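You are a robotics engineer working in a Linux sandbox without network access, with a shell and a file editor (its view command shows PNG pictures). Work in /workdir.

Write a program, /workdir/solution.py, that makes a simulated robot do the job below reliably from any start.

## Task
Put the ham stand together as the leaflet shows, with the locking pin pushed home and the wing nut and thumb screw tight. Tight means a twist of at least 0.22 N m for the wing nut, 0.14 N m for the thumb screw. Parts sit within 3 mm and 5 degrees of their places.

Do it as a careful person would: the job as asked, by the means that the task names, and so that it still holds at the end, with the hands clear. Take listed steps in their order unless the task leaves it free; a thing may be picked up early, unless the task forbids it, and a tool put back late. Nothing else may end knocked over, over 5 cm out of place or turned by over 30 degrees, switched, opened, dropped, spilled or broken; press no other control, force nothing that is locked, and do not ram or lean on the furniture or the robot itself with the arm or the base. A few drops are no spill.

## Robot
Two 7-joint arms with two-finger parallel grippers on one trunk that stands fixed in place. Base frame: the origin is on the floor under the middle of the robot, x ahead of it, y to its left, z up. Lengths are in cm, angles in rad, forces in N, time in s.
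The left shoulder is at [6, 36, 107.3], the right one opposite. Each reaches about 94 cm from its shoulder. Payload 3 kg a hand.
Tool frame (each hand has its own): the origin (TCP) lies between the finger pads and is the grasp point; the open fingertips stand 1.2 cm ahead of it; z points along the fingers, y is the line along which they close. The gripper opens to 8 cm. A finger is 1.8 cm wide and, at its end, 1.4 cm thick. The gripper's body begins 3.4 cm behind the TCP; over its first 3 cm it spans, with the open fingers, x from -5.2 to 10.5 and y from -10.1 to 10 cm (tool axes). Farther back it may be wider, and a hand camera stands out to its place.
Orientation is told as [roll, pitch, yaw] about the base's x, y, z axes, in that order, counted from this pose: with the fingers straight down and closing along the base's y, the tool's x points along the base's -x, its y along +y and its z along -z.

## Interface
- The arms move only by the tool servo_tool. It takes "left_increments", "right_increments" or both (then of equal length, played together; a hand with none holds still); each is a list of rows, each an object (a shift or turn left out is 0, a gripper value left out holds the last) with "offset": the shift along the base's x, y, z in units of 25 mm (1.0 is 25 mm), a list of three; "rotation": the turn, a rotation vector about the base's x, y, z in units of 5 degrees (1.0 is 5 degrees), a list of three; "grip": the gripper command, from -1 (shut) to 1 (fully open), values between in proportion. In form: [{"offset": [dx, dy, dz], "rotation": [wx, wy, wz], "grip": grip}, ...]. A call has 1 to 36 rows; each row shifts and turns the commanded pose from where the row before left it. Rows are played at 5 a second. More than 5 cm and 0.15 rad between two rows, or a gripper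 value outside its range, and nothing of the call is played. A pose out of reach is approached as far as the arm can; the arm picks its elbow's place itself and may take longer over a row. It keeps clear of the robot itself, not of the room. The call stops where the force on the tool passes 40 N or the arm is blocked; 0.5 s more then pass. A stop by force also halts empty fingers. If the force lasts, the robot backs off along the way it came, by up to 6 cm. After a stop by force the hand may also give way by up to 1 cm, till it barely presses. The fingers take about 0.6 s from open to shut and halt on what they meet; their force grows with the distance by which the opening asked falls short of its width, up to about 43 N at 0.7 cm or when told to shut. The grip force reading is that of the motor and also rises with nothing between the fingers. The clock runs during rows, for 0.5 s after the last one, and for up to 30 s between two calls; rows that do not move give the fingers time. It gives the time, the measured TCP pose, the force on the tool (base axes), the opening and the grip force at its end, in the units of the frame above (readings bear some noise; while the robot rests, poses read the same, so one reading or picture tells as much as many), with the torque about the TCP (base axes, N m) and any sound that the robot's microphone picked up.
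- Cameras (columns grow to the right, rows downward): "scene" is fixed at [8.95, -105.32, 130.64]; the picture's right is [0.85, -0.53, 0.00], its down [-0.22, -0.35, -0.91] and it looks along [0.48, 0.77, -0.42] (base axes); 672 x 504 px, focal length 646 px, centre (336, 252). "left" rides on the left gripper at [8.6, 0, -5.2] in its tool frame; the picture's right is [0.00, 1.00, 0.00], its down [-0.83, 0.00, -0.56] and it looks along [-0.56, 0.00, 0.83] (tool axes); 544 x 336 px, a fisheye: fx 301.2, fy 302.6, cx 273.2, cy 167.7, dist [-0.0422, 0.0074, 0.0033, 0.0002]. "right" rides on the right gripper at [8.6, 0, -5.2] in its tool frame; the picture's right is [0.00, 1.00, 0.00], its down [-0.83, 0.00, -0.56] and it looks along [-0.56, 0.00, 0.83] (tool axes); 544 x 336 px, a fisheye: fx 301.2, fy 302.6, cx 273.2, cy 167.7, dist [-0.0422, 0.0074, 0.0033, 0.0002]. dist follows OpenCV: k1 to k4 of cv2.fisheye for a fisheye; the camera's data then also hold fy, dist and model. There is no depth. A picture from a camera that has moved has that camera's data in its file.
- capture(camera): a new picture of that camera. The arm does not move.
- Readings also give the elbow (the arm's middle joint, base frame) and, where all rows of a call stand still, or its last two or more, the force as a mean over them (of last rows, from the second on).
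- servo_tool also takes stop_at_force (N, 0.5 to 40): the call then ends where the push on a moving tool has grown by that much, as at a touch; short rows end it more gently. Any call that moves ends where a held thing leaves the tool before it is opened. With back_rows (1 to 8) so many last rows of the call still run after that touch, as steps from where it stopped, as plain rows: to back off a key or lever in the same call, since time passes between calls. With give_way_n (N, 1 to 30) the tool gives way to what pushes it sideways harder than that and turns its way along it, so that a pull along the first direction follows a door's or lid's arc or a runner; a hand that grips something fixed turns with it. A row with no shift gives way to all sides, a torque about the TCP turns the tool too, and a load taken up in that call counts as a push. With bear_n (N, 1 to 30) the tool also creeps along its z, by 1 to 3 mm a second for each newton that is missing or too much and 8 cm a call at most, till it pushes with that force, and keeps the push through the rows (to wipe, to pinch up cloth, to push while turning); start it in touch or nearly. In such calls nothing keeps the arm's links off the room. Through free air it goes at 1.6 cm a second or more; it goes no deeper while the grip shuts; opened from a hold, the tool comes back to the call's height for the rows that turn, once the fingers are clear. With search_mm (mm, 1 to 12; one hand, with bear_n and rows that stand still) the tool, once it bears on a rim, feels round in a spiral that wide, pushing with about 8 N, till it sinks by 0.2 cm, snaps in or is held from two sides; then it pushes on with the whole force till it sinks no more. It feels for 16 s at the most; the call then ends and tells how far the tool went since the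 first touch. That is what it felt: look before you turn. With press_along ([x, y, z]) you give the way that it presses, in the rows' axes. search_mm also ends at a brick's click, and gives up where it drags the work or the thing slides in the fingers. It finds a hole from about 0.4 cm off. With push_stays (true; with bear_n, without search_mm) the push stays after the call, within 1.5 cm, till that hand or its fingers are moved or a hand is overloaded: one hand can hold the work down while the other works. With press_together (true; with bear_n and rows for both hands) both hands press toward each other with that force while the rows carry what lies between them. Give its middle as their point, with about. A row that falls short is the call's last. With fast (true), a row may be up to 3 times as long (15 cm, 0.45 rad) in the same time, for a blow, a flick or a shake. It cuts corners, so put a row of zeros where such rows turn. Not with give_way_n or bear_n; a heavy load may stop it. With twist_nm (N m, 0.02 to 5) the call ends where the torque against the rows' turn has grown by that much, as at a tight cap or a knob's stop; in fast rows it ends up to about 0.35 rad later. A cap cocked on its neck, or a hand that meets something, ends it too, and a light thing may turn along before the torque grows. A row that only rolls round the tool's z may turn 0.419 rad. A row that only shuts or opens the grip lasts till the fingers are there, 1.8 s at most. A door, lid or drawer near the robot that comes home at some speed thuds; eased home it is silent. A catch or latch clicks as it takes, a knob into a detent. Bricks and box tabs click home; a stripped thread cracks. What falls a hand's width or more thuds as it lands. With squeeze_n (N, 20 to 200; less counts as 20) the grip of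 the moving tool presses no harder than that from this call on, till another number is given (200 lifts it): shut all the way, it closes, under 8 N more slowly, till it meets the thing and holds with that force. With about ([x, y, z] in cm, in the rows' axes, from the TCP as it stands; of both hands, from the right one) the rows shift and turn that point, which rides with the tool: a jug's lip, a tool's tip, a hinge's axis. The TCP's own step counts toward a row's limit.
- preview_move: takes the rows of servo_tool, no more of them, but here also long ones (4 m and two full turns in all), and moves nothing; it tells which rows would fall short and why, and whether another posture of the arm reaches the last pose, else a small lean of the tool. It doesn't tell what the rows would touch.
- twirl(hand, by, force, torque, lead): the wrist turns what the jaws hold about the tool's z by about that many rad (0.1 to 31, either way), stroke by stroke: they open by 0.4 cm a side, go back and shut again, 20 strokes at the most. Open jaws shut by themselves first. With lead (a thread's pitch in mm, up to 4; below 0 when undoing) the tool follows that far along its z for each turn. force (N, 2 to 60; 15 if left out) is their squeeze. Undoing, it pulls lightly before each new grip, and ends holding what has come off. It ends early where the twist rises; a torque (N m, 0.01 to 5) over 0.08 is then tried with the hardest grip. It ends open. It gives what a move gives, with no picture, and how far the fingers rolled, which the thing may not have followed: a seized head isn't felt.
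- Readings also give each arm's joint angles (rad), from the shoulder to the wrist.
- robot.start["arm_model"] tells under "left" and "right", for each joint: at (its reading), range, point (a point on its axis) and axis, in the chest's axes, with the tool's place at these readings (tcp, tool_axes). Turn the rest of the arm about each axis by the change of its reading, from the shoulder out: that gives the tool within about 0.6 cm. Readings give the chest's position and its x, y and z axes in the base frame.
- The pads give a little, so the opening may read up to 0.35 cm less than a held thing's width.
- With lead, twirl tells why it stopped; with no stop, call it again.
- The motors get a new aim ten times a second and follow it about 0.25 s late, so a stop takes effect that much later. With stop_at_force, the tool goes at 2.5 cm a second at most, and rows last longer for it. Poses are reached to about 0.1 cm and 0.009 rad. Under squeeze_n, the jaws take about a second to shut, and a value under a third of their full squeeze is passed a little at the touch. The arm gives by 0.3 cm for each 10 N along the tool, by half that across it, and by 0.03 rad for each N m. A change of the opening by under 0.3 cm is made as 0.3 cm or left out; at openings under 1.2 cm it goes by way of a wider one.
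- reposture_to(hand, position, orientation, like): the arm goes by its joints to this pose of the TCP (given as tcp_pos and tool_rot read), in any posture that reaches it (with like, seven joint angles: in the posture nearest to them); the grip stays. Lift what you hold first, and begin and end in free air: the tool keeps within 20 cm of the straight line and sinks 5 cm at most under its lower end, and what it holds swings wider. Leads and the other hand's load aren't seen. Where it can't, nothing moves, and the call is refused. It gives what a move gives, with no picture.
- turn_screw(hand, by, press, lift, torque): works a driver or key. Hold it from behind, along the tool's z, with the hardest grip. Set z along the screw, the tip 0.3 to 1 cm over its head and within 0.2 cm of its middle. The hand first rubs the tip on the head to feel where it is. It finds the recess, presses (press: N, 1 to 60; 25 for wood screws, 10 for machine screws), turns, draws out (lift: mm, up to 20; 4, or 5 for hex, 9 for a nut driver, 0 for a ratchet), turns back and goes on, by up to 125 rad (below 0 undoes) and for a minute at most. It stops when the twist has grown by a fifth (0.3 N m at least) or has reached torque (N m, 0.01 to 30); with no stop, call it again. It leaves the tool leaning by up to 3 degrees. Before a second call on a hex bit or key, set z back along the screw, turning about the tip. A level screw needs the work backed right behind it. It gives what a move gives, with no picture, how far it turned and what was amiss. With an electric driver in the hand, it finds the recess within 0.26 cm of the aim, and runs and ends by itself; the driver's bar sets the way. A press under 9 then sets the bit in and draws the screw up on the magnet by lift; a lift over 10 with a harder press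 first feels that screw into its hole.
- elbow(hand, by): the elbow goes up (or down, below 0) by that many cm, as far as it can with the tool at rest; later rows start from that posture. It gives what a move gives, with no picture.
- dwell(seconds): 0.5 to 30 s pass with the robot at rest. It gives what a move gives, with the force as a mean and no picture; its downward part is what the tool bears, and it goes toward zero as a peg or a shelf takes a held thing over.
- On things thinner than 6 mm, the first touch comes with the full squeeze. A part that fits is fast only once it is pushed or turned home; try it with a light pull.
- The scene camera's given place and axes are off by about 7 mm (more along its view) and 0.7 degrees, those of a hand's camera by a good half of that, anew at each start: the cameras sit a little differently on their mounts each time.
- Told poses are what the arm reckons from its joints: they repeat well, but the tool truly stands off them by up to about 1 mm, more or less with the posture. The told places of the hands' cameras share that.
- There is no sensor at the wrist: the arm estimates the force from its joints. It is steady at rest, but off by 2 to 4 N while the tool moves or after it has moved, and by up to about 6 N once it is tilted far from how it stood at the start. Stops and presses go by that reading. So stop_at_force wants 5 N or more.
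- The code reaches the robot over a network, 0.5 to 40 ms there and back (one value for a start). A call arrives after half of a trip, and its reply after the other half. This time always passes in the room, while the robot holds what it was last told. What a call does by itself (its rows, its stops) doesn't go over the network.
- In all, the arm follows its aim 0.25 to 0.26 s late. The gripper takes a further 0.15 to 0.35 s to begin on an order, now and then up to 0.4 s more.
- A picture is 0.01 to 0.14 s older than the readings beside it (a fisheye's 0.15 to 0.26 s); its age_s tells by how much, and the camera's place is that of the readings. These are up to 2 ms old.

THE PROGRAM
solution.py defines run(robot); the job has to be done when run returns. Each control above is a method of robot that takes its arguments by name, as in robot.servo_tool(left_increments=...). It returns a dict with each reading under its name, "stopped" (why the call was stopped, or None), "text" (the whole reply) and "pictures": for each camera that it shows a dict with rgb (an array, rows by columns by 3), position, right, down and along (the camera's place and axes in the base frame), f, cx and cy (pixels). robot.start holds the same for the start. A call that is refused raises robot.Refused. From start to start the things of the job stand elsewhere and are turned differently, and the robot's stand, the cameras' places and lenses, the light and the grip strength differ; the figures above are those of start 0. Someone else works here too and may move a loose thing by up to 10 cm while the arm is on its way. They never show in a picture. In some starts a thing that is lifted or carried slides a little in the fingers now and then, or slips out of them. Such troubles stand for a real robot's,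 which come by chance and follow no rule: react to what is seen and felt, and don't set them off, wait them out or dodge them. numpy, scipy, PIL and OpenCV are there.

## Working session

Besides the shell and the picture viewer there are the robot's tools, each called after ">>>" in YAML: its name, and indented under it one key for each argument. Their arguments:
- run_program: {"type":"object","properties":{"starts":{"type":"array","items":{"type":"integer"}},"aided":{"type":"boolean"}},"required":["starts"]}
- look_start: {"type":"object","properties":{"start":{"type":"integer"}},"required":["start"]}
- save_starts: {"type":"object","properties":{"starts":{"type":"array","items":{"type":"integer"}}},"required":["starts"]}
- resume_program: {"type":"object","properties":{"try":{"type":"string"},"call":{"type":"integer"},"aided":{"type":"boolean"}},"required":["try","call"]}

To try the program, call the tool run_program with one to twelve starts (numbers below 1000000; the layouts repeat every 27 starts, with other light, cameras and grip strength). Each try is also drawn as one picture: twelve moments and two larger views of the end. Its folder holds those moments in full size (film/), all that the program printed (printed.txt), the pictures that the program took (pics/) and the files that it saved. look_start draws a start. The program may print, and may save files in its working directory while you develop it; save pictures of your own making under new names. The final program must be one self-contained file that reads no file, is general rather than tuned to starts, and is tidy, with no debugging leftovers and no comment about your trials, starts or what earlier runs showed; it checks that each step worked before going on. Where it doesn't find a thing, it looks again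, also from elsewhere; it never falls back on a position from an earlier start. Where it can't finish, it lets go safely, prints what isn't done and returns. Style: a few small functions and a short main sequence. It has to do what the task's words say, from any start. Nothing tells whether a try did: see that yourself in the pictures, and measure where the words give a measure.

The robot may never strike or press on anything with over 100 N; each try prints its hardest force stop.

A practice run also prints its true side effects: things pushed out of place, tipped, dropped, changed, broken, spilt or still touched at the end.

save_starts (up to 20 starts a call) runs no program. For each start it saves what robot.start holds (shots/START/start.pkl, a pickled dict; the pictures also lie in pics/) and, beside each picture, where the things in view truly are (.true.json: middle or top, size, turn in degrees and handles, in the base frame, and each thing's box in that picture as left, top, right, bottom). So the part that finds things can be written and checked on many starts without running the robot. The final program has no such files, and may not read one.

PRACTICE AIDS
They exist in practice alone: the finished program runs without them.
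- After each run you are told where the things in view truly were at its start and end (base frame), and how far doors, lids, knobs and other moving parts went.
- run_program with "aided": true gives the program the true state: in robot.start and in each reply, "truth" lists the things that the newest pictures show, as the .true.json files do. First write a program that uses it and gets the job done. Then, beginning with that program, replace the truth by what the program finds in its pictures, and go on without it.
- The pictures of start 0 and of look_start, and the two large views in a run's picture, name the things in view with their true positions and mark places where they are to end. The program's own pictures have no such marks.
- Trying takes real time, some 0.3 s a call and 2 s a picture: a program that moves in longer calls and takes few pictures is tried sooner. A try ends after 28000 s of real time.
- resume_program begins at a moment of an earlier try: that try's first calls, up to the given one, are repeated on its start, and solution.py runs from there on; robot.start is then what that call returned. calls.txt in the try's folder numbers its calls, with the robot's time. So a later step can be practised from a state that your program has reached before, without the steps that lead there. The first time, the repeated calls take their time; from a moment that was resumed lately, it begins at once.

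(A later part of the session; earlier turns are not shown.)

```bash
cd /workdir; cat src/a_geo.py src/b_parts.py src/c_arm.py
```

```text
"""Puts the ham stand together as its leaflet shows.  Lengths in cm; a pose is a 4 x 4 matrix."""
import collections
import contextlib
import functools
import itertools

import cv2
import numpy as np
from scipy.sparse.csgraph import dijkstra
from scipy.spatial import ConvexHull
from scipy.spatial.transform import Rotation

X, Y, Z = np.eye(3)


# ---------------------------------------------------------------- poses

def pose(at=(0, 0, 0), axes=None):
    out = np.eye(4)
    out[:3, 3] = at
    if axes is not None:
        out[:3, :3] = axes
    return out


def shift(x=0., y=0., z=0.):
    return pose((x, y, z))


def turn(axis, degrees):
    return pose(axes=Rotation.from_rotvec(unit(axis) * np.radians(degrees)).as_matrix())


@functools.cache
def turns(fold):
    """The turns about z after which a thing of so many folds looks alike."""
    return np.array([turn(Z, 360 * k / fold) for k in range(fold)])


def unit(v):
    return v / (np.linalg.norm(v, axis=-1, keepdims=True) + 1e-12)


def inv(p):
    return np.linalg.inv(p)


def carry(p, points):
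    """Points given in the frame of a pose, or of each of many poses, in the outer frame."""
    at = p[..., :3, 3]
    return np.asarray(points) @ np.swapaxes(p[..., :3, :3], -1, -2) + (at if p.ndim == 2 else at[..., None, :])


def nudge(p, step):
    """The pose shifted by step[:3] and turned about its own origin by the rotation vector step[3:]."""
    return pose(p[:3, 3] + step[:3], Rotation.from_rotvec(step[3:]).as_matrix() @ p[:3, :3])


def gap(a, b):
    """The step that nudges pose a into pose b."""
    return np.r_[b[:3, 3] - a[:3, 3], Rotation.from_matrix(b[:3, :3] @ a[:3, :3].T).as_rotvec()]


def apart(a, b):
    """Distance in cm and angle in degrees between two poses."""
    step = gap(a, b)
    return np.linalg.norm(step[:3]), np.degrees(np.linalg.norm(step[3:]))


def heading(p):
    return np.degrees(np.arctan2(p[1, 0], p[0, 0]))


def flat(p, height):
    """The pose made level, at a height."""
    return shift(*p[:2, 3], height) @ turn(Z, heading(p))


# ---------------------------------------------------------------- shapes

def box(x0, x1, y0, y1, z0, z1):
    return np.array(list(itertools.product((x0, x1), (y0, y1), (z0, z1))), float)


def lathe(*profile, at=np.eye(4), n=24):
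    """A round body about z from (radius, height) pairs."""
    a = (np.arange(n) + .5) * 2 * np.pi / n
    return carry(at, np.vstack([np.c_[r * np.cos(a), r * np.sin(a), np.full(n, h)] for r, h in profile]))


def prism(axis, lo, hi, *outline):
    """An outline in the other two axes, drawn out along one axis."""
    return np.array([np.insert(np.array(p, float), axis, w) for p in outline for w in (lo, hi)])


def skin(corners, step):
    """Points spread over the surface of a convex body."""
    hull = ConvexHull(corners)
    points = [hull.points[hull.vertices]]
    for triangle in hull.points[hull.simplices]:
        n = int(np.ptp(triangle, axis=0).max() / step * 2) + 1
        points.append(np.array([(i, j, n - i - j) for i in range(n + 1) for j in range(n + 1 - i)]) @ triangle / n)
    points = np.vstack(points)
    return points[np.unique(np.floor(points / step), axis=0, return_index=True)[1]]


class Convex:
    def __init__(self, points):
        self.hull = ConvexHull(points)
        self.planes = self.hull.equations[np.unique(self.hull.equations.round(4) + 0., axis=0, return_index=True)[1]]

    def depth(self, points):
        """How far points lie outside (above 0) or inside."""
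        return (points @ self.planes[:, :3].T + self.planes[:, 3]).max(-1)

    def span(self, points, rays):
        """Where rays enter and leave."""
        out = points @ self.planes[:, :3].T + self.planes[:, 3]
        rate = rays @ self.planes[:, :3].T + 1e-9
        t = -out / rate
        return np.where(rate < 0, t, 0).max(1).clip(0), np.where(rate > 0, t, 1e9).min(1)

    def edges(self, step):
        """Rows of place, direction, the normals of both faces and the length that the row stands for."""
        hull = self.hull
        for face, (corners, others) in enumerate(zip(hull.simplices, hull.neighbors)):
            for k, other in enumerate(others):
                m, n = hull.equations[[face, other], :3]
                if face < other and m @ n < .9995:
                    a, b = hull.points[np.delete(corners, k)]
                    count = max(1, round(np.linalg.norm(b - a) / step))
                    for t in (np.arange(count) + .5) / count:
                        yield np.r_[a + t * (b - a), unit(b - a), m, n, np.linalg.norm(b - a) / count]


class Solid:
    """Convex bodies less convex hollows."""

    def __init__(self, bodies, hollows=()):
        self.bodies, self.hollows = [Convex(b) for b in bodies], [Convex(h) for h in hollows]
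        self.corners = np.vstack(bodies)
        self.low, self.high = self.corners.min(0), self.corners.max(0)
        self.middle = (self.low + self.high) / 2
        self.radius = np.linalg.norm(self.corners - self.middle, axis=1).max()

    def depth(self, points):
        depth = np.min([b.depth(points) for b in self.bodies], 0)
        return np.max([depth] + [-h.depth(points) for h in self.hollows], 0)

    def hides(self, points, eye):
        rays = unit(eye - points)
        start = points + .04 * rays
        hollows = [h.span(start, rays) for h in self.hollows]
        hidden = np.zeros(len(points), bool)
        for body in self.bodies:
            enter, leave = body.span(start, rays)
            for lo, hi in hollows * 2:
                enter = np.where((lo <= enter + .01) & (hi > enter), hi, enter)
            hidden |= (leave > enter + .02) & (enter < np.linalg.norm(eye - points, axis=1))
        return hidden


class Shape(Solid):
    """A solid with the edges that a camera can see of it."""

    def __init__(self, bodies, hollows=(), step=.3):
        super().__init__(bodies, hollows)
        rows = np.array([row for c in self.bodies + self.hollows for row in c.edges(step)])
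        at, way, m = rows[:, :3], rows[:, 3:6], rows[:, 6:9]
        ring = [at + .015 * (np.cos(a) * m + np.sin(a) * np.cross(way, m)) for a in np.arange(.05, 6.3, np.pi / 18)]
        filled = np.mean([self.depth(p) < 0 for p in ring], 0)
        sharp = abs(filled - .5) > .07
        keep = (filled > .02) & (filled < .98) & (sharp | ((m * rows[:, 9:12]).sum(1) > .85))
        self.rows, self.sharp = rows[keep], sharp[keep]

    def outline(self, eye):
        """The edge rows seen from a place in the shape's own frame."""
        toward = eye - self.rows[:, :3]
        rim = ((toward * self.rows[:, 6:9]).sum(1) > 0) != ((toward * self.rows[:, 9:12]).sum(1) > 0)
        rows = self.rows[self.sharp | rim]
        return rows[~self.hides(rows[:, :3], eye)]



# ---------------------------------------------------------------- the hand

HAND = [np.vstack([box(-1.9, 1.9, -10.2, 10.2, -3.5, -3.4), box(-3.1, 3.1, -10.2, 10.2, -10, -7.5)]),
        box(-5.4, -3, -1.5, 1.5, -8.6, -4.8), box(7.3, 11, -1.5, 1.5, -8.4, -4.7),
        prism(1, -1.2, 1.2, (3, -10.3), (3, -8.3), (8, -6.3), (8, -8.3))]
FINGER = [box(-.9, .9, 0, 1.4, -.45, 1.25), prism(0, -1, 1, (.3, -.45), (1.4, -.45), (2.6, -2.2), (2.6, -3.4), (.8, -3.4))]
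HAND_SKIN = np.vstack([skin(body, 1.2) for body in HAND])
FINGER_SKIN = np.vstack([skin(body, .5) for body in FINGER])


def fingers(width):
    return [turn(Z, side) @ shift(y=width / 2) for side in (0, 180)]


def hand_points(width):
    return np.vstack([HAND_SKIN] + [carry(finger, FINGER_SKIN) for finger in fingers(width)])


# ---------------------------------------------------------------- the parts

ROUND = 12
SLACK = .8


class Kind(Shape):
    """A part that goes home along its own -z by a stroke and looks alike after one of so many folds about z.

    A pinch is where the jaws can take it: a point, the line of closing, the width there and a cost;
    a low one may also be taken so far aside, with the pads' corners.
    A rest is a turn after which it lies still on a level top; a small part may also lean in any way.
    The first so many rests are steady enough to put it down in.  A plain part shows nothing but its rim.
    """

    def __init__(self, bodies, hollows=(), fold=1, stroke=0., pinches=(), rests=((X, 0),), steady=1, step=.2, plain=False):
        super().__init__(bodies, hollows, step)
        self.fold, self.stroke, self.steady = fold, stroke, steady
        self.sharp &= not plain
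        self.skin = np.vstack([skin(body, .8) for body in bodies])
        self.grasps = [grasp for pinch in pinches for grasp in self.grasps_at(*pinch)]
        self.rests = self.leans = [self.lowered(turn(*rest)) for rest in rests]
        if self.radius < 3 and len(rests) > 1:
            self.leans = [self.lowered(turn(X, tilt) @ turn(Z, spin)) for tilt in range(0, 181, 20)
                          for spin in range(0, 360 // fold if tilt % 180 else 1, 30)]

    def grasps_at(self, at, across, width, cost, aside=0.):
        """Tool poses all round a pinch at which the hand stays clear of the rest of the part."""
        points, across = hand_points(width + SLACK), unit(np.array(across))
        places = [(aside, .95), (-aside, .95)] if aside else [(0, .4), (0, .7), (0, .95)]
        for side, angle, (x, lead) in itertools.product((1, -1), range(0, 360, 15), places):
            ahead = turn(across, angle)[:3, :3] @ unit(np.cross(across, np.cross(across, Y if across[2] > .8 else Z)))
            tool = pose(at, np.c_[np.cross(side * across, ahead), side * across, ahead]) @ shift(x, 0, -lead)
            if (self.fold % 2 or across[2] or side > 0) and self.depth(carry(tool, points)).min() > .1:
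                back = max(3.5, 2.5 - carry(inv(tool), self.skin)[abs(carry(inv(tool), self.skin)[:, 0]) < 2.2, 2].min())
                yield Grasp(tool, width, back, cost + 2 * lead ** 2)

    def lowered(self, at):
        """The part so turned, on a level top, with its middle over the origin."""
        return shift(*-carry(at, self.middle)[:2], -carry(at, self.corners)[:, 2].min()) @ at

    def headings(self, rests, degrees):
        """The rests, turned in steps to every heading that looks different."""
        poses = []
        for rest in rests:
            arc = 360 / self.fold if abs(rest[2, 2]) > .99 else 360
            count = 1 if arc == 360 / ROUND else int(np.ceil(arc / degrees))
            poses += [turn(Z, yaw) @ rest for yaw in np.arange(count) * arc / count]
        return poses


Grasp = collections.namedtuple('Grasp', 'tool width back cost')
RING = shift(3.05, 0, 3.72) @ turn(Y, 90)
WING = np.array([(.7, .25), (1.6, .47), (1.96, 1.38), (1.84, 2.28), (1.33, 2.28), (.7, 1.24)])


def tray(x, y, r, z):
    """A flat rectangle with rounded corners."""
    return np.vstack([lathe((r, z), at=shift(a * (x - r), b * (y - r)), n=16) for a in (1, -1) for b in (1, -1)])


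BLOCK = Kind([prism(0, -3, 3, (-1.18, 0), (1.41, 0), (1.41, 1.2), (-.38, 4.53), (-1.18, 4.53)), box(-2.48, 2.48, -.69, .69, -1.55, 0)],
             stroke=1.65, pinches=[((0, -.6, 3.7), X, 6, .3), ((0, -.4, 3), X, 6, 0), ((0, -.1, 1.8), X, 6, 0), ((0, .115, .5), Y, 2.6, 1.5)],
             rests=[(X, 0), (X, 90), (X, -118.2), (Y, 90), (Y, -90)], steady=5)
SPIKE = Kind([lathe((.54, 0), (.54, 1.6)), lathe((1.19, 1.6), (1.19, 2.8), (.5, 3.1)), lathe((.5, 3.1), (.15, 4.6))],
             fold=ROUND, stroke=1.6, pinches=[((0, 0, 2.55), Y, 2.36, 0)], rests=[(X, 0), (X, 68)], step=.15)
DISH = Kind([np.vstack([tray(5.48, 3.48, .75, 2), tray(5.35, 3.35, .65, 0)])], [np.vstack([tray(5.38, 3.38, .7, 2), tray(5.08, 3.05, .45, .12)])],
            fold=2, stroke=.3, pinches=[((0, 0, 1.3), Y, 7, 0), ((3, 0, 1.3), Y, 7, .5), ((-3, 0, 1.3), Y, 7, .5)], step=.3)
UPRIGHT = Kind([box(-2.5, 2.5, -1.5, 1.5, 0, 20), prism(1, -1.5, 1.5, (2.5, 14.07), (7.2, 18.67), (7.2, 20), (2.5, 20)),
                lathe((.31, 20), (.31, 22.13), at=shift(-.6)), lathe((.2, 20), (.2, 20.95), at=shift(2))],
               [lathe((.52, -1.5), (.52, 1.5), at=shift(z=4.2) @ turn(X, 90))], stroke=6, step=.3,
               pinches=[((x, 0, z), Y, 3, 0) for x, z in ((1, 18.8), (-1, 18.8), (4, 18.8), (-1, 15), (-1, 11))]
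               + [((0, 0, z), X, 5, 0) for z in (12.5, 9.5)] + [((0, 0, z), X, 5, 1) for z in (6, 2.5)],
               rests=[(X, 0), (X, 90), (X, -90), (Y, -90)], steady=3)
PIN = Kind([lathe((.3, 0), (.435, .43), (.435, 5.47)), lathe((.8, 5.47), (.99, 6.3), (.99, 9.27), (.69, 9.7))],
           fold=ROUND, stroke=5.5, pinches=[((0, 0, 6.8), Y, 1.96, 0)], rests=[(X, 90)], plain=True)
COLLAR = Kind([box(-4.75, 4.75, -1.5, 1.5, 0, .4), lathe((3.31, -1.1), (3.31, 1.1), at=RING, n=48), lathe((.96, 6.8), (.96, 7.9), at=shift(3.05))],
              [lathe((.455, 0), (.455, .4), at=shift(-2.95)), lathe((.35, 0), (.35, .4), at=shift(-.35)),
               lathe((3, -1.1), (3, 1.1), at=RING, n=48), lathe((.43, 6.3), (.43, 7.9), at=shift(3.05))],
              stroke=2.13, pinches=[((3.05, 0, 6.7), X, 2.2, 0), ((3.05, 3.1, 3.72), X, 2.2, .5), ((3.05, -3.1, 3.72), X, 2.2, .5)],
              rests=[(X, 0), (X, 56.4), (X, -56.4), (Y, -132), (Y, 95)])
WASHER = Kind([lathe((1.225, 0), (1.225, .4))], [lathe((.45, 0), (.45, .4))],
              fold=ROUND, stroke=1.73, pinches=[((0, 0, .1), Y, 2.45, 0), ((0, 0, .4), Y, 2.45, 4)], step=.15)
NUT = Kind([lathe((.91, 0), (.755, 1.22))] + [prism(1, -.17, .17, *WING * (side, 1)) for side in (1, -1)], [lathe((.43, 0), (.43, 1.22))],
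           fold=2, stroke=1.33, rests=[(X, 118.9), (X, 0), (X, 97)], steady=3, step=.12,
           pinches=[((0, 0, 1.6), X, 3.94, 0), ((0, 0, 1.35), X, 3.94, .1), ((0, 0, 1.38), X, 3.94, .5, .5),
                    ((0, 0, 1.4), (1, .2, 0), 3.92, 2), ((0, 0, 1.4), (1, -.2, 0), 3.92, 2),
                    ((0, -.47, .84), (0, .483, .875), 1.9, 2), ((0, 0, .8), Z, 1.62, 2), ((.35, 0, 1), Z, 1.85, 4)])
SCREW = Kind([lathe((.37, 0), (.37, 2.42)), lathe((.79, 2.42), (.79, 2.98)), lathe((1.49, 2.98), (1.49, 4.18))],
             fold=ROUND, stroke=2.4, pinches=[((0, 0, 3.55), Y, 2.9, 0), ((0, 0, 1.3), Y, .72, 5)], rests=[(X, 68.6), (X, 180), (X, 96)], steady=2, step=.15, plain=True)

BASE = Shape([box(-20, 20, -7.49, 7.49, 0, 2.8), box(-17.2, -9.8, -3.125, 3.125, 2.8, 7)],
             [box(-16.17, -10.83, -1.56, 1.56, 1, 7), box(-5.63, 5.63, -3.64, 3.64, 2.55, 2.8),
              lathe((.54, -3.125), (.54, 3.125), at=shift(-13.5, 0, 5.2) @ turn(X, 90)), lathe((.65, .8), (.65, 2.8), at=shift(12.5))]
             + [box(9.94, 15.06, y - .76, y + .76, 1.1, 2.8) for y in (-4.7, 4.7)], step=.5)
BOARD = Shape([box(-17.5, 17.5, -12.5, 12.5, 0, 1.4), box(-16.1, -8.7, 5.85, 11.15, 1.4, 3.4),
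               box(13.35, 15.65, 1.85, 4.15, 1.4, 2.2), box(13.35, 15.65, -4.65, -2.35, 1.4, 2.6),
               box(9.7, 10.45, -9.85, -6.15, 1.4, 2.2), box(11.15, 11.9, -9.85, -6.15, 1.4, 2.2),
               box(3.55, 6.45, -9.95, -9.15, 1.4, 3.2), box(4.35, 5.65, -3.25, -2.35, 1.4, 3.2)],
              [box(-14.98, -9.82, 6.92, 10.08, 1.4, 3.4)]
< truncated 7 characters >       + [box(x - 2.53, x + 2.53, 9.15, 10.65, .5, 1.4) for x in (4.5, 12.5)], step=.5)

# Where the board's holders keep their parts.
HOLDERS = {
    'first block': shift(12.5, 9.8, 2.1), 'second block': shift(4.5, 9.8, 2.1), 'spike': shift(14.5, 3, .6),
    'upright': shift(-12.4, 8.5, 1.35), 'pin': shift(5, -1.05, 3.2) @ turn(X, 90), 'washer': shift(10.8, -8, 2.2),
    'thumb screw': shift(14.5, -3.5, .4),
}

# Name: kind, the part that takes it, and its place in that part's frame; in the leaflet's order.
LEAFLET = {
    'first block': (BLOCK, 'base', shift(12.5, -4.7, 2.83)),
    'second block': (BLOCK, 'base', shift(12.5, 4.7, 2.83) @ turn(Z, 180)),
    'spike': (SPIKE, 'base', shift(12.5, 0, 1.2)),
    'dish': (DISH, 'base', shift(0, 0, 2.5)),
    'upright': (UPRIGHT, 'base', shift(-13.5, 0, 1)),
    'pin': (PIN, 'base', shift(-13.5, 2.33, 5.2) @ turn(X, 90)),
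    'collar': (COLLAR, 'upright', shift(2.35, 0, 20)),
    'washer': (WASHER, 'upright', shift(-.6, 0, 20.4)),
    'wing nut': (NUT, 'upright', shift(-.6, 0, 20.8)),
    'thumb screw': (SCREW, 'collar', shift(3.05, 0, 5.5)),
}


# ---------------------------------------------------------------- the arms

MARGIN = 1.6
BACK = 4.


class Trouble(Exception):
    """A step did not work."""


class NoWay(Trouble):
    """An arm cannot get to a pose."""


class Thing:
    """A shape and where it is."""

    def __init__(self, name, shape, at):
        self.name, self.shape, self.pose = name, shape, at

    @property
    def middle(self):
        return carry(self.pose, self.shape.middle)

    def nudge(self, step):
        """Shifts it and turns it about its middle."""
        self.pose = nudge(self.pose @ shift(*self.shape.middle), step) @ shift(*-self.shape.middle)


def clearance(points, things, radii=0., far=3.):
    """For each set of points, or of balls, how far it stays from the things; no more than far is told."""
    flat, radii = points.reshape(-1, 3), np.broadcast_to(radii, points.shape[:-1]).ravel()
    least, low, high = np.full(len(flat), far), points.min(-2), points.max(-2)
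    reach = far + radii.max()
    for thing in things:
        corners = carry(thing.pose, thing.shape.corners)
        lo, hi = corners.min(0) - reach, corners.max(0) + reach
        near = np.flatnonzero(np.repeat(((high > lo) & (low < hi)).all(-1), points.shape[-2]))
        near = near[((flat[near] > lo) & (flat[near] < hi)).all(1)]
        if len(near):
            least[near] = np.minimum(least[near], thing.shape.depth(carry(inv(thing.pose), flat[near])) - radii[near])
    return least.reshape(points.shape[:-1]).min(-1)


class Chain:
    """The kinematics of one arm, for many postures at once."""
    RADII = np.array([6.5, 5.5, 5.5, 6.5, 6.2, 6.5, 6.8, 6.8, 8.5])

    def __init__(self, start, side):
        model, chest = start['arm_model'][side], pose(start['chest position'], np.transpose(start['chest axes']))
        self.at, (self.low, self.high) = np.array(model['at']), np.transpose(model['range'])
        self.points, self.axes = carry(chest, model['point']), unit(np.array(model['axis']) @ chest[:3, :3].T)
        self.tool, self.mirror = read_pose(start, side), np.sign(self.axes[0, 2])
        self.low, self.high = self.low + (.2, .1, 1.5, .55, .9, .9, .12), self.high - (.2, .1, 1.5, .15, .9, .15, .12)

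    def forward(self, q):
        """The tool's poses, and a point and the axis of each joint."""
        frame, points, axes = np.tile(np.eye(4), (len(q), 1, 1)), [], []
        for point, axis, angle in zip(self.points, self.axes, (q - self.at).T[..., None, None]):
            points.append(carry(frame, point[None])[:, 0])
            axes.append(frame[:, :3, :3] @ axis)
            spin = np.zeros((4, 4))
            spin[:3] = np.c_[np.cross(np.eye(3), axis), np.cross(point, axis)]
            frame = frame @ (np.eye(4) + np.sin(angle) * spin + (1 - np.cos(angle)) * (spin @ spin))
        return frame @ self.tool, np.stack(points, 1), np.stack(axes, 1)

    def seed(self, tools):
        """Elbow-up postures that point the arm at the tools and roll the hand like them."""
        way = tools[:, :3, 3] - 20 * tools[:, :3, 2] - self.points[0]
        q = np.tile([0, .4, 0, 1.7, 0, 1.5, 0], (len(tools), 1))
        q[:, 0] = np.arctan2(way[:, 1], way[:, 0]) * self.mirror
        now, _, axes = self.forward(q)
        spin = tools[:, :3, :3] @ np.swapaxes(now[:, :3, :3], 1, 2)
        sine = (axes[:, 6] * np.cross(np.swapaxes(now[:, :3, :3], 1, 2), np.swapaxes(tools[:, :3, :3], 1, 2)).sum(1)).sum(1)
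        cosine = np.trace(spin, axis1=1, axis2=2) - (now[:, :3, 2] * tools[:, :3, 2]).sum(1)
        middle = (self.low[6] + self.high[6]) / 2
        q[:, 6] = (np.arctan2(sine, cosine) - middle + np.pi) % (2 * np.pi) + middle - np.pi
        return q

    def solve(self, tools, q=None, pull=.1, rounds=16):
        """Postures that come nearest to the tool poses, and the strain in each: infinite where it falls short."""
        q = self.seed(tools) if q is None else np.array(np.broadcast_to(q, (len(tools), 7)))
        for left in range(rounds, -1, -1):
            now, points, axes = self.forward(q)
            miss = np.c_[(tools - now)[:, :3, 3] / 30, np.cross(now[:, :3, :3], tools[:, :3, :3], axis=1).sum(2) / 2]
            if left:
                rates = np.concatenate([np.cross(axes, now[:, None, :3, 3] - points) / 30, axes], 2)
                ease = -pull * (left > 4) * q * (0, 0, 1, 0, .5, 0, 0)
                wanted = miss - (ease[:, None] @ rates)[:, 0]
                rates = rates * np.where((q <= self.low) | (q >= self.high), .1 if left % 4 else 1, 1)[..., None]
                step = ease + (rates @ np.linalg.solve(np.swapaxes(rates, 1, 2) @ rates + .003 * np.eye(6), wanted[..., None]))[..., 0]
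                q = (q + step / np.maximum(1, abs(step).max(1, keepdims=True) / .4)).clip(self.low, self.high)
        room = np.minimum(q - self.low, self.high - q)
        strain = ((1 - room / .4).clip(0) ** 2).sum(1) + .3 * (q[:, 2] ** 2 + q[:, 4] ** 2)
        facing = (now[:, :3, :3] * tools[:, :3, :3]).sum((1, 2)) > 2
        return q, np.where((np.linalg.norm(miss, axis=1) < .003) & facing, strain, np.inf)

    def balls(self, q):
        """Where the balls lie that enclose the wrist and the forearm."""
        tool, points, axes = self.forward(q)
        forearm = [points[:, 5] + self.mirror * (inward * axes[:, 5] - back * axes[:, 4])
                   for back, inward in ((0, 0), (0, 7.5), (9, 6.5), (19, 2), (28, 0))]
        return np.stack([tool[:, :3, 3] - back * tool[:, :3, 2] for back in (14, 19, 25)] + forearm + [points[:, 3]], 1)


def read_pose(reply, side):
    return pose(reply[side + '_tcp_pos'], Rotation.from_euler('xyz', reply[side + '_tool_rot']).as_matrix()) @ turn(Y, 180)


def row_for(a, b):
    step = gap(a, b)
    return dict(offset=list(step[:3] / 2.5), rotation=list(np.degrees(step[3:]) / 5))


def jaws(width):
    return dict(grip=float(np.clip(width / 4 - 1, -1, 1)))


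class Arm:
    """One arm: its latest readings, what it holds, and its moves."""

    def __init__(self, robot, side):
        self.robot, self.side, self.chain = robot, side, Chain(robot.start, side)
        self.held = self.hold = self.leg = None
        self.shunned = []
        self.note(robot.start)
        lens = robot.start['pictures'][side]
        self.mount = inv(self.tool) @ pose(lens['position'], Rotation.from_matrix(np.c_[lens['right'], lens['down'], lens['along']]).as_matrix())

    def note(self, reply):
        side = self.side
        self.tool, self.joints = read_pose(reply, side), np.array(reply[side + '_joint angles'])
        self.width = reply[side + '_grip_width']
        if self.held:
            self.held.pose = self.tool @ self.hold
            if self.width < self.leg.grasp.width - .55:
                name, self.held = self.held.name, None
                raise Trouble('the %s has slipped out' % name)
        return reply

    def play(self, rows, **options):
        return self.note(self.robot.servo_tool(**{self.side + '_increments': rows}, **options))

    def follow(self, poses, **options):
        """Takes the tool through poses that lie a row apart.  Tells why it was stopped, if it was."""
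        for first in range(0, len(poses), 36):
            piece = list(poses[first:first + 36])
            rows = [row_for(a, b) for a, b in zip([self.tool if first == 0 else poses[first - 1]] + piece, piece)]
            stopped = self.play(rows, **options)['stopped']
            if stopped:
                return stopped

    def move(self, to, step=2., **options):
        """A straight move."""
        return self.follow(between([self.tool, to], step), **options)

    def settle(self, to):
        """Goes to a pose near by as exactly as the joints' steps allow."""
        for _ in range(5):
            self.move(to, step=.4)
            if apart(self.tool, to)[0] < .045:
                break

    def bear(self, way, newtons, rows=8, **options):
        """Creeps on till the hand pushes with a force."""
        return self.play([{}] * rows, bear_n=newtons, press_along=list(way), **options)

    def twist(self, count):
        """The torque about the upright, as a mean of some readings at rest."""
        return np.mean([self.robot.dwell(seconds=.5)[self.side + '_wrist_torque'][2] for _ in range(count)])

    def roll(self, degrees, pace, before=(), after=(), **options):
        """Rolls the tool about its own z, by so many degrees a row."""
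        count = int(abs(degrees) / pace) + 1
        return self.play([*before, *[dict(rotation=list(self.tool[:3, 2] * degrees / count / 5))] * count, *after], **options)['stopped']

    def wrist_room(self):
        """How many degrees the tool can still roll about its own z: back and on."""
        return sorted(np.degrees(self.chain.mirror * (limit[6] - self.joints[6])) for limit in (self.chain.low, self.chain.high))

    def grip(self, width, **options):
        self.play([jaws(width), {}], **options)

    def body(self, tool=None):
        """This arm as a thing in the other one's way: as it stands, or as it would at a tool pose, with some margin."""
        tool, q, margin = (self.tool, self.joints[None], 0) if tool is None else (tool, self.chain.solve(tool[None])[0], 1)
        balls = carry(inv(tool), self.chain.balls(q)[0])
        cube = lathe((.5, -1), (1.05, -.45), (1.05, .45), (.5, 1), n=8)
        bodies = HAND + [carry(finger, body) for finger in fingers(self.width) for body in FINGER]
        return Thing(self.side + ' arm', Solid(bodies + [at + r * cube for at, r in zip(balls, self.chain.RADII + margin)]), tool)

    def room(self, q, things, tools=None, width=None):
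        """The clearance of the arm, and of what it holds, in each of these postures."""
        points = hand_points(self.width if width is None else width)
        if self.held:
            points = np.vstack([points, carry(self.hold, self.held.shape.skin)])
        tools = self.chain.forward(q)[0] if tools is None else tools
        return np.minimum(clearance(carry(tools, points), things), clearance(self.chain.balls(q), things, self.chain.RADII))

    def route(self, to, end, things):
        """The shortest clear chain of straight joint moves to a posture, by way of postures round both ends and high between them."""
        scattered = np.random.default_rng(0).normal((-.5, 0, 1), 1, (60, 3)) * np.linspace(1.5, 9, 60)[:, None]
        offsets = np.vstack([np.outer((3, 6, 10, 15, 22, 30), Z), scattered])
        middle = (self.joints + end) / 2
        high = shift(-8, 0, 20) @ self.chain.forward(middle[None])[0][0]
        nodes = np.vstack([self.chain.solve(np.array([shift(*offset) @ at for offset in offsets[::k]]), q)[0]
                           for at, q, k in ((self.tool, self.joints, 1), (to, end, 1), (high, middle, 3))])
        nodes = np.vstack([self.joints, end, nodes[self.room(nodes, things) > MARGIN]])
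        rooms = self.room(nodes, things)
        rooms[:2] -= .1 + abs(rooms[:2]) / 2
        lengths = np.linalg.norm((nodes[:, None] - nodes) * (1, 1, .7, .7, .4, .4, .2), axis=2) + .1

        @functools.cache
        def clear(a, b):
            way = abs(nodes[b] - nodes[a]).max()
            share = np.linspace(0, 1, int(way / .03) + 3)
            needed = np.minimum(np.minimum(rooms[a] + 3 * way * share, rooms[b] + 3 * way * (1 - share)), MARGIN - .1)
            q = nodes[a] + share[:, None] * (nodes[b] - nodes[a])
            return all((self.room(q[k::3], things) >= needed[k::3]).all() for k in (1, 0, 2))

        for _ in range(600):
            before, path = dijkstra(lengths, indices=0, return_predecessors=True)[1], [1]
            if before[1] < 0:
                break
            while path[0]:
                path.insert(0, before[path[0]])
            edges = sorted(zip(path, path[1:]), key=lambda edge: rooms[list(edge)].min())
            blocked = next((edge for edge in edges if not clear(*edge)), None)
            if not blocked:
                return nodes[path]
            lengths[blocked] = 0
            lengths[:, [node for node in blocked if node > 1]] *= 1.1
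        raise NoWay('the %s arm finds no free way' % self.side)

    def travel(self, to, things):
        """Goes to a pose round whatever is in the way."""
        for _ in range(3):
            (end,), (strain,) = self.chain.solve(to[None], self.chain.solve((to @ shift(z=BACK))[None])[0], pull=0)
            if np.isinf(strain):
                raise NoWay('the %s arm cannot reach' % self.side)
            corners, poses = self.route(to, end, things), [self.tool]
            for a, b in zip(corners, corners[1:]):
                tools = self.chain.forward(np.linspace(a, b, 30))[0]
                errors = np.linspace(gap(tools[0], poses[-1]), gap(tools[-1], to) * (b == end).all(), 30)
                poses += between([nudge(*pair) for pair in zip(tools, errors)], 3.)
            stopped = self.follow(poses[1:])
            if stopped:
                raise Trouble(stopped)
            distance, angle = apart(self.tool, to)
            if distance < .4 and angle < 2:
                return
        raise NoWay('the %s arm falls short' % self.side)


def between(poses, step):
    """Poses along a path, at most step cm and 7 degrees apart and closer at its ends; the first is left out."""
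    steps = np.array([gap(a, b) for a, b in zip(poses, poses[1:])])
    along = np.r_[0, np.cumsum(np.maximum(np.linalg.norm(steps[:, :3], axis=1) / step, np.linalg.norm(steps[:, 3:], axis=1) / .12) + 1e-6)]
    for count in itertools.count(max(1, int(along[-1]))):
        pace = np.minimum(np.minimum(np.arange(count) + 1, count - np.arange(count)) * max(.3, .6 / step), 1)
        if pace.sum() >= along[-1]:
            break
    places = np.interp(np.cumsum(pace) / pace.sum() * along[-1], along, np.arange(len(poses)))
    return [nudge(poses[k], steps[k] * (place - k)) for place in places for k in [min(int(place), len(steps) - 1)]]
```

```bash
cd /workdir; cat src/d_see.py src/e_plan.py
```

```text
# ---------------------------------------------------------------- seeing

FINGER_SOLID = Solid(FINGER)
FAINT, UNSEEN, SEEN, SURE = .22, .26, .32, .42
DICE = np.random.default_rng(0).normal(size=(1500, 6)) * np.linspace(0, 1, 1500)[:, None] ** .15


class View:
    """A picture from a hand's camera, taken at rest."""

    def __init__(self, arm):
        arm.note(arm.robot.dwell(seconds=.5))
        self.lens = arm.robot.capture(camera=arm.side)['pictures'][arm.side]
        self.arm, self.tool, self.error = arm, arm.tool, np.zeros(6)
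        self.blinds = [Thing('finger', FINGER_SOLID, arm.tool @ finger) for finger in fingers(arm.width)]
        self.image = cv2.GaussianBlur(255 * (self.lens['rgb'].astype(np.float32) / 255) ** 1.5, (0, 0), .7)
        self.size = np.array(self.image.shape[1::-1])
        self.discount([])

    @property
    def camera(self):
        return nudge(self.tool @ self.arm.mount, self.error) if self.error.any() else self.tool @ self.arm.mount

    def project(self, x, y, z):
        """The columns and rows of points that are given in the camera's frame."""
        lens, r = self.lens, np.sqrt(x * x + y * y) + 1e-6
        angle = np.arctan2(r, z)
        square, bent = np.minimum(angle, 1.3) ** 2, 0
        for k in lens['dist'][::-1]:
            bent = (bent + float(k)) * square
        bent = (bent + 1) * angle / r
        return x * bent * float(lens['f']) + float(lens['cx']), y * bent * float(lens['fy']) + float(lens['cy'])

    def pixels(self, points):
        return np.stack(self.project(*carry(inv(self.camera), points).T), -1)

    def covers(self, points, margin):
        pixels = self.pixels(points)
        return ((pixels > -margin) & (pixels < self.size - 1 + margin)).all(-1)

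    def sees(self, points, others):
        """Which of the points are in the picture and not hidden."""
        eye, seen = self.camera[:3, 3], self.covers(points, -4)
        rays = unit(points - eye)
        for other in list(others) + self.blinds:
            to = other.middle - eye
            near = np.flatnonzero(seen & (to @ to - (rays @ to) ** 2 < other.shape.radius ** 2))
            if len(near):
                back = inv(other.pose)
                seen[near] = ~other.shape.hides(carry(back, points[near]), carry(back, eye))
        return seen

    def outline(self, thing, others=None):
        """The points of a thing's edges that it and the others don't hide, their pixels, the edges' normals and lengths."""
        rows = thing.shape.outline(carry(inv(thing.pose), self.camera[:3, 3]))
        if others is not None:
            rows = rows[self.sees(carry(thing.pose, rows[:, :3]), [other for other in others if other is not thing])]
        points = carry(thing.pose, rows[:, :3])
        pixels = self.pixels(points)
        along = (self.pixels(points + .01 * rows[:, 3:6] @ thing.pose[:3, :3].T) - pixels) * 100
        return points, pixels, unit(along)[:, ::-1] * (1, -1), np.linalg.norm(along, axis=1) * rows[:, 12]

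    def offsets(self, pixels, normals, reach):
        """How far along each normal the picture has its edge, and how clear that is, from 0 to 1."""
        steps = np.arange(-reach - 1, reach + 1.01, .5)
        lines = pixels[:, None] + steps[:, None] * normals[:, None]
        lines = [(lines + k * normals[:, None, ::-1] * (1, -1)).astype(np.float32) for k in (-1, 0, 1)]
        profile = np.mean([cv2.remap(self.image, line, None, cv2.INTER_LINEAR, borderMode=cv2.BORDER_REPLICATE) for line in lines], 0)
        slope = np.linalg.norm(profile[:, 2:] - profile[:, :-2], axis=2) / (2 * np.sqrt(profile.mean((1, 2)) + 8))[:, None]
        peak = (slope[:, 1:-1] >= slope[:, :-2]) & (slope[:, 1:-1] > slope[:, 2:])
        merit = peak * np.sqrt(slope[:, 1:-1]) * np.exp(-(steps[2:-2] / reach) ** 2)
        row, best = np.arange(len(pixels)), merit.argmax(1)
        a, b, c = (slope[row, best + k] for k in range(3))
        offset = steps[best + 2] + (.25 * (a - c) / np.minimum(a - 2 * b + c, -1e-6)).clip(-.5, .5)
        return offset, (merit[row, best] > 0) * (b > .12) * b / (b + .4)

    def discount(self, things):
        """Leaves what these things cover out of the edge maps; of a wide slab, only its rim."""
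        self.maps, self.covered = {}, np.zeros(self.size[::-1], np.uint8)
        for thing in things + self.blinds:
            for body in thing.shape.bodies:
                corners = carry(thing.pose, body.hull.points)
                if body.hull.area > 1000:
                    _, pixels, normals, lengths = self.outline(thing, [])
                    ends = pixels[:, None] + (lengths[:, None] * normals[:, ::-1] * (1, -1))[:, None] * [[-.5], [.5]]
                    cv2.polylines(self.covered, ends.round().astype(np.int32), False, 1, 2)
                elif self.covers(corners, 20).any():
                    rim = cv2.convexHull(self.pixels(corners).round().astype(np.int32))
                    cv2.polylines(cv2.fillConvexPoly(self.covered, rim, 1), [rim], True, 1, 2)

    def edge_maps(self, reach):
        """For eight directions: how much more of such an edge lies within reach of a pixel than is usual there."""
        if reach not in self.maps:
            rows, columns = np.gradient(self.image, axis=(0, 1))
            square = ((columns + 1j * rows) ** 2).sum(2) / (cv2.blur(self.image.mean(2), (9, 9)) + 8)
            slope, angle = np.sqrt(abs(square)).astype(np.float32), np.angle(square) / 2
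            grid, across = np.mgrid[:self.size[1], :self.size[0]][::-1], np.array([np.cos(angle), np.sin(angle)])
            crest = np.all([slope >= cv2.remap(slope, *(grid + k * across).astype(np.float32), cv2.INTER_LINEAR) for k in (1, -1)], 0)
            maps, crest = [], crest & (self.covered == 0)
            for way in np.arange(8) * np.pi / 8:
                edges = crest * (slope > .12) * slope / (slope + .4) * np.exp(-6 * np.sin(angle - way) ** 2)
                near = cv2.dilate(edges.astype(np.float32), cv2.getStructuringElement(cv2.MORPH_ELLIPSE, (2 * reach - 1,) * 2))
                maps.append(cv2.GaussianBlur(near, (0, 0), .3 + reach / 3) - .7 * cv2.GaussianBlur(near, (0, 0), 4 * reach) - .03)
            self.maps[reach] = np.pad((np.array(maps) * (self.covered == 0))[:, 2:-2, 2:-2], ((0, 0), (2, 2), (2, 2)))
        return self.maps[reach]

    def matches(self, thing, steps, blur, count, others=None):
        """The edge maps' values at so many points of a thing's outline, after each of many small steps of it."""
        points, _, normals, lengths = self.outline(thing, others)
        if lengths.sum() < 20:
            return np.zeros((len(steps), 0), np.float32)
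        picks = np.searchsorted(np.cumsum(lengths), np.arange(.5, count) / count * lengths.sum())
        points, ways = points[picks], np.round(np.arctan2(*normals[picks].T[::-1]) * 8 / np.pi).astype(np.int32) % 8
        back, (width, height) = inv(self.camera), map(int, self.size)
        maps = self.edge_maps(int(np.clip(blur * self.lens['f'] / np.linalg.norm(carry(back, thing.middle)) + 1, 2, 5)))
        rates = np.concatenate([np.tile(np.eye(3)[:, None], (1, count, 1)), np.cross(np.eye(3)[:, None], points - thing.middle)])
        rates = np.concatenate([rates @ back[:3, :3].T, carry(back, points)[None]]).transpose(2, 0, 1)
        columns, rows = self.project(*np.c_[steps, np.ones(len(steps))].astype(np.float32) @ rates.astype(np.float32))
        columns, rows = ((at + .5).clip(0, most - 1).astype(np.int32) for at, most in ((columns, width), (rows, height)))
        return maps.take((ways * height + rows) * width + columns)


def merits(thing, steps, views, *options):
    """How strongly the pictures speak for a thing after each of many steps."""
    values = np.hstack([np.zeros((len(steps), 0), np.float32)] + [view.matches(thing, steps, *options) for view in views])
    return values.sum(1) / np.sqrt((values != 0).sum(1) + 40)


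def search(shape, poses, spots, step, views, count):
    """So many different poses, out of all poses at all spots, in which a shape matches the pictures best."""
    found, best = [], []
    cells = np.unique(np.floor((spots - spots.min(0, initial=1e3)) / max(13, 1.2 * shape.radius)), axis=0, return_inverse=True)[1]
    for near in (spots[cells == cell] for cell in set(cells)):
        seeing = [view for view in views if view.covers(near, 0).any()]
        for at in poses:
            scores = merits(Thing('', shape, shift(*near.mean(0)) @ at), np.c_[near - near.mean(0), 0 * near], seeing, .6 * step, 40)
            found += [(scores[k], near[k], at) for k in np.argsort(-scores)[:3]]
    for _, spot, at in sorted(found, key=lambda entry: -entry[0]):
        if all(mismatch(shape, shift(*spot) @ at, other) > 2.5 * step for other in best):
            best.append(shift(*spot) @ at)
            if len(best) == count:
                break
    return best


def mismatch(shape, a, b):
    """How far at most the corners of a shape in one pose are from any in another."""
    corners = shape.corners[::1 + len(shape.corners) // 24]
    return np.linalg.norm(carry(a, corners)[:, None] - carry(b, shape.corners), axis=2).min(1).max()


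def spread(shifts, turns, frame=np.eye(4)):
    """How far a pose may be off: cm along the axes of a frame and degrees about them."""
    return np.kron(np.eye(2), frame[:3, :3]) * np.r_[np.broadcast_to(shifts, 3), np.radians(np.broadcast_to(turns, 3))]


def rough_fit(thing, loose, views, others):
    """Moves a thing, within its spread, to about where its edges match the pictures best."""
    x = np.zeros(6)
    for scale in (1.3, .6, .3):
        steps = scale * DICE
        scores = merits(thing, steps @ loose.T, views, .3 * scale * abs(loose[:3]).max(), 100, others) - .03 * ((x + steps) ** 2).sum(1)
        x += steps[scores.argmax()]
        thing.nudge(loose @ steps[scores.argmax()])


def fit(loose, views, others, reaches=(4, 3, 2, 1.5), calibrate=False):
    """Moves things, given with their spreads, until their edges lie on those in the pictures.

    Each outline may look a little swollen, and the cameras' mounts are fitted too if asked.
    Tells for each thing how well it agrees, from 0 to 1; one that is out of sight gets a middling score.
    """
    arms = list(dict.fromkeys(view.arm for view in views)) if calibrate else []
    spreads = dict(loose) | {view: spread(.04, .05) for view in views[len(views) == 1:]} | {arm: spread(.5, .6) for arm in arms}
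    columns = {key: slice(6 * k, 6 * k + 6) for k, key in enumerate(spreads)}
    x, scores = np.zeros(6 * len(spreads) + len(loose)), np.full(len(loose), UNSEEN)
    for reach in reaches:
        parts = []
        for view, (k, thing) in itertools.product(views, enumerate(loose)):
            points, pixels, normals, lengths = view.outline(thing, others)
            if len(points):
                pull = np.stack([((view.pixels(points + .01 * e) - pixels) * normals).sum(1) * 100 for e in np.eye(3)], 1)
                rates = np.zeros((len(points), len(x)))
                rates[:, -1 - k] = .6 * np.tanh(((pixels - pixels.mean(0)) * normals).sum(1) / 3)
                about_eye = -np.c_[pull, np.cross(points - view.camera[:3, 3], pull)]
                for key, rate in ((thing, np.c_[pull, np.cross(points - thing.middle, pull)]), (view, about_eye),
                                  (view.arm, about_eye @ np.kron(np.eye(2), view.tool[:3, :3]))):
                    if key in spreads:
                        rates[:, columns[key]] = rate @ spreads[key]
                parts.append((rates, *view.offsets(pixels, normals, reach), np.minimum(lengths / 4, 1), np.full(len(points), k)))
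        if not parts:
            break
        rates, offsets, clear, lengths, owners = map(np.concatenate, zip(*parts))
        step = np.zeros(len(x))
        for _ in range(6):
            weights = clear * lengths / (1 + ((offsets - rates @ step) / (reach / 3)) ** 2) ** 2
            step = np.linalg.solve(rates.T @ (rates * weights[:, None]) + np.eye(len(x)), rates.T @ (weights * offsets) - x)
        x[:-len(loose)] += step[:-len(loose)]
        for key in spreads:
            change = spreads[key] @ step[columns[key]]
            if key in loose:
                key.nudge(change)
            elif key in arms:
                key.mount = nudge(key.mount, change)
            else:
                key.error = key.error + change
        hits = clear * lengths * np.exp(-(offsets - rates @ step) ** 2)
        scores = (np.bincount(owners, hits, len(loose)) + 8 * UNSEEN) / (np.bincount(owners, lengths, len(loose)) + 8)
    for view in views:
        view.error = np.zeros(6)
    return scores


# ---------------------------------------------------------------- planning

Stop = collections.namedtuple('Stop', 'pose way cost fold keep_out', defaults=(0, None, ()))
Leg = collections.namedtuple('Leg', 'cost arm grasp source target')
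NO_LEG = Leg(np.inf, None, None, None, None)
LIFT = 3.5 * Z


def tool_costs(arm, tools, widths, way, things):
    """The cost of bringing the open hand to each pose from behind, and of drawing it away along the way."""
    costs, least, tight = np.full(len(tools), np.inf), np.ones(len(tools)), np.zeros(len(tools))
    good = np.flatnonzero(tools[:, 2, 2] < .1)
    if len(good):
        good = good[clearance(carry(tools[good], np.vstack(HAND)), things, far=.5) > .08]
    q = np.zeros((len(tools), 7))
    if len(good):
        q[good], costs[good] = arm.chain.solve(tools[good])
    for moved in (tools, tools @ shift(z=-BACK), shift(*way) @ tools, tools @ shift(z=-BACK / 3), shift(*.4 * unit(way)) @ tools):
        for width in set(widths[np.isfinite(costs)]):
            good = np.flatnonzero(np.isfinite(costs) & (widths == width))
            there, strain = arm.chain.solve(moved[good], q[good], pull=0, rounds=4)
            room = np.minimum(clearance(carry(moved[good], hand_points(width + SLACK)), things, far=.6),
                              clearance(arm.chain.balls(there), things, arm.chain.RADII, far=.6))
            least[good] = np.minimum(least[good], room + .4 * (moved is tools))
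            tight[good] = np.maximum(tight[good], .1 - room)
            costs[good] = np.where(room > -.08, np.maximum(costs[good], strain), np.inf)
    good = np.flatnonzero(np.isfinite(costs))
    if len(good):
        costs[good] += 3 * (clearance(carry(shift(z=5) @ tools[good] @ shift(z=-BACK), HAND_SKIN), things, far=1.) < 1)
    for tool in arm.shunned:
        costs += 5 * np.exp(-((tools - tool) ** 2 * (4, 4, 4, .05)).sum((1, 2)))
    return costs + 1.5 * (1 + tools[:, 2, 2]) + 8 * (1 - least / .6).clip(0) ** 2 + 100 * tight


def visit(arm, kind, stop, grasps, things):
    """What it costs an arm to hold a part at a stop by each grasp, and the best of the like poses of the part."""
    likes = stop.pose @ turns(stop.fold or kind.fold)
    tools = (likes @ np.array([grasp.tool for grasp in grasps])[:, None]).reshape(-1, 4, 4)
    widths = np.repeat([grasp.width for grasp in grasps], len(likes))
    costs = tool_costs(arm, tools, widths, stop.way, [*things, *stop.keep_out]).reshape(-1, len(likes))
    return costs.min(1) + [grasp.cost for grasp in grasps], likes[costs.argmin(1)]


def plan(arms, kind, source, target, waysides, things, apt=lambda arm, grasp: True):
    """The first carry of the cheapest chain found that takes a part from source to target by wayside stops."""
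    tables = collections.defaultdict(lambda: np.full(len(kind.grasps), np.nan))

    def costs(arm, stop, which):
        table = tables[arm, id(stop)]
        new = which[np.isnan(table[which])]
        if len(new):
            table[new] = visit(arm, kind, stop, [kind.grasps[k] for k in new], things)[0]
        return table[which]

    def carry_by(arm, a, b):
        which = np.flatnonzero([b is not target or apt(arm, grasp) for grasp in kind.grasps])
        which = which[np.isfinite(costs(arm, b if b is target else a, which))]
        if not len(which):
            return NO_LEG
        total = costs(arm, a, which) + costs(arm, b, which) + b.cost
        return Leg(total.min(), arm, kind.grasps[which[total.argmin()]], a, b)

    def leg(a, b):
        return min((carry_by(arm, a, b) for arm in arms), key=lambda option: option.cost)

    first = leg(source, target)
    best, ahead, behind = first.cost, [], []
    for count, stop in enumerate(waysides):
        if best < 6 + count / 6:
            break
        ahead.append(leg(source, stop))
        behind.append(leg(stop, target))
        if ahead[-1].cost + behind[-1].cost < best:
            best, first = ahead[-1].cost + behind[-1].cost, ahead[-1]
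    if best < np.inf:
        return first
    ahead, behind = (sorted((a for a in legs if a.cost < np.inf), key=lambda a: a.cost) for legs in (ahead, behind))
    for a, b in sorted(itertools.product(ahead, behind), key=lambda pair: pair[0].cost + pair[1].cost):
        if leg(a.target, b.source).cost < np.inf:
            return a
    return NO_LEG


def waysides(kind, tops, things):
    """Free places on level tops where a part can be put down for a new grasp; the handiest first."""
    stops = []
    for top, spots in tops:
        for spot, rest in itertools.product(spots, kind.headings(kind.rests[:kind.steady], 30)):
            at = top.pose @ shift(*spot) @ rest
            points = carry(at, kind.skin)
            feet = carry(inv(top.pose), points[points[:, 2] < points[:, 2].min() + .1]) - spot
            borne = feet[top.shape.depth(feet + spot - .2 * Z) < 0]
            steady = len(borne) == len(feet) or len(borne) > 2 and (borne.min(0)[:2] < -1.2).all() and (borne.max(0)[:2] > 1.2).all()
            if steady and clearance(points[None] + .7 * Z, things)[0] > .6:
                stops.append(Stop(at, LIFT, 2 + np.hypot(at[0, 3] - 55, at[1, 3]) / 20))
    return sorted(stops, key=lambda stop: stop.cost)
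```

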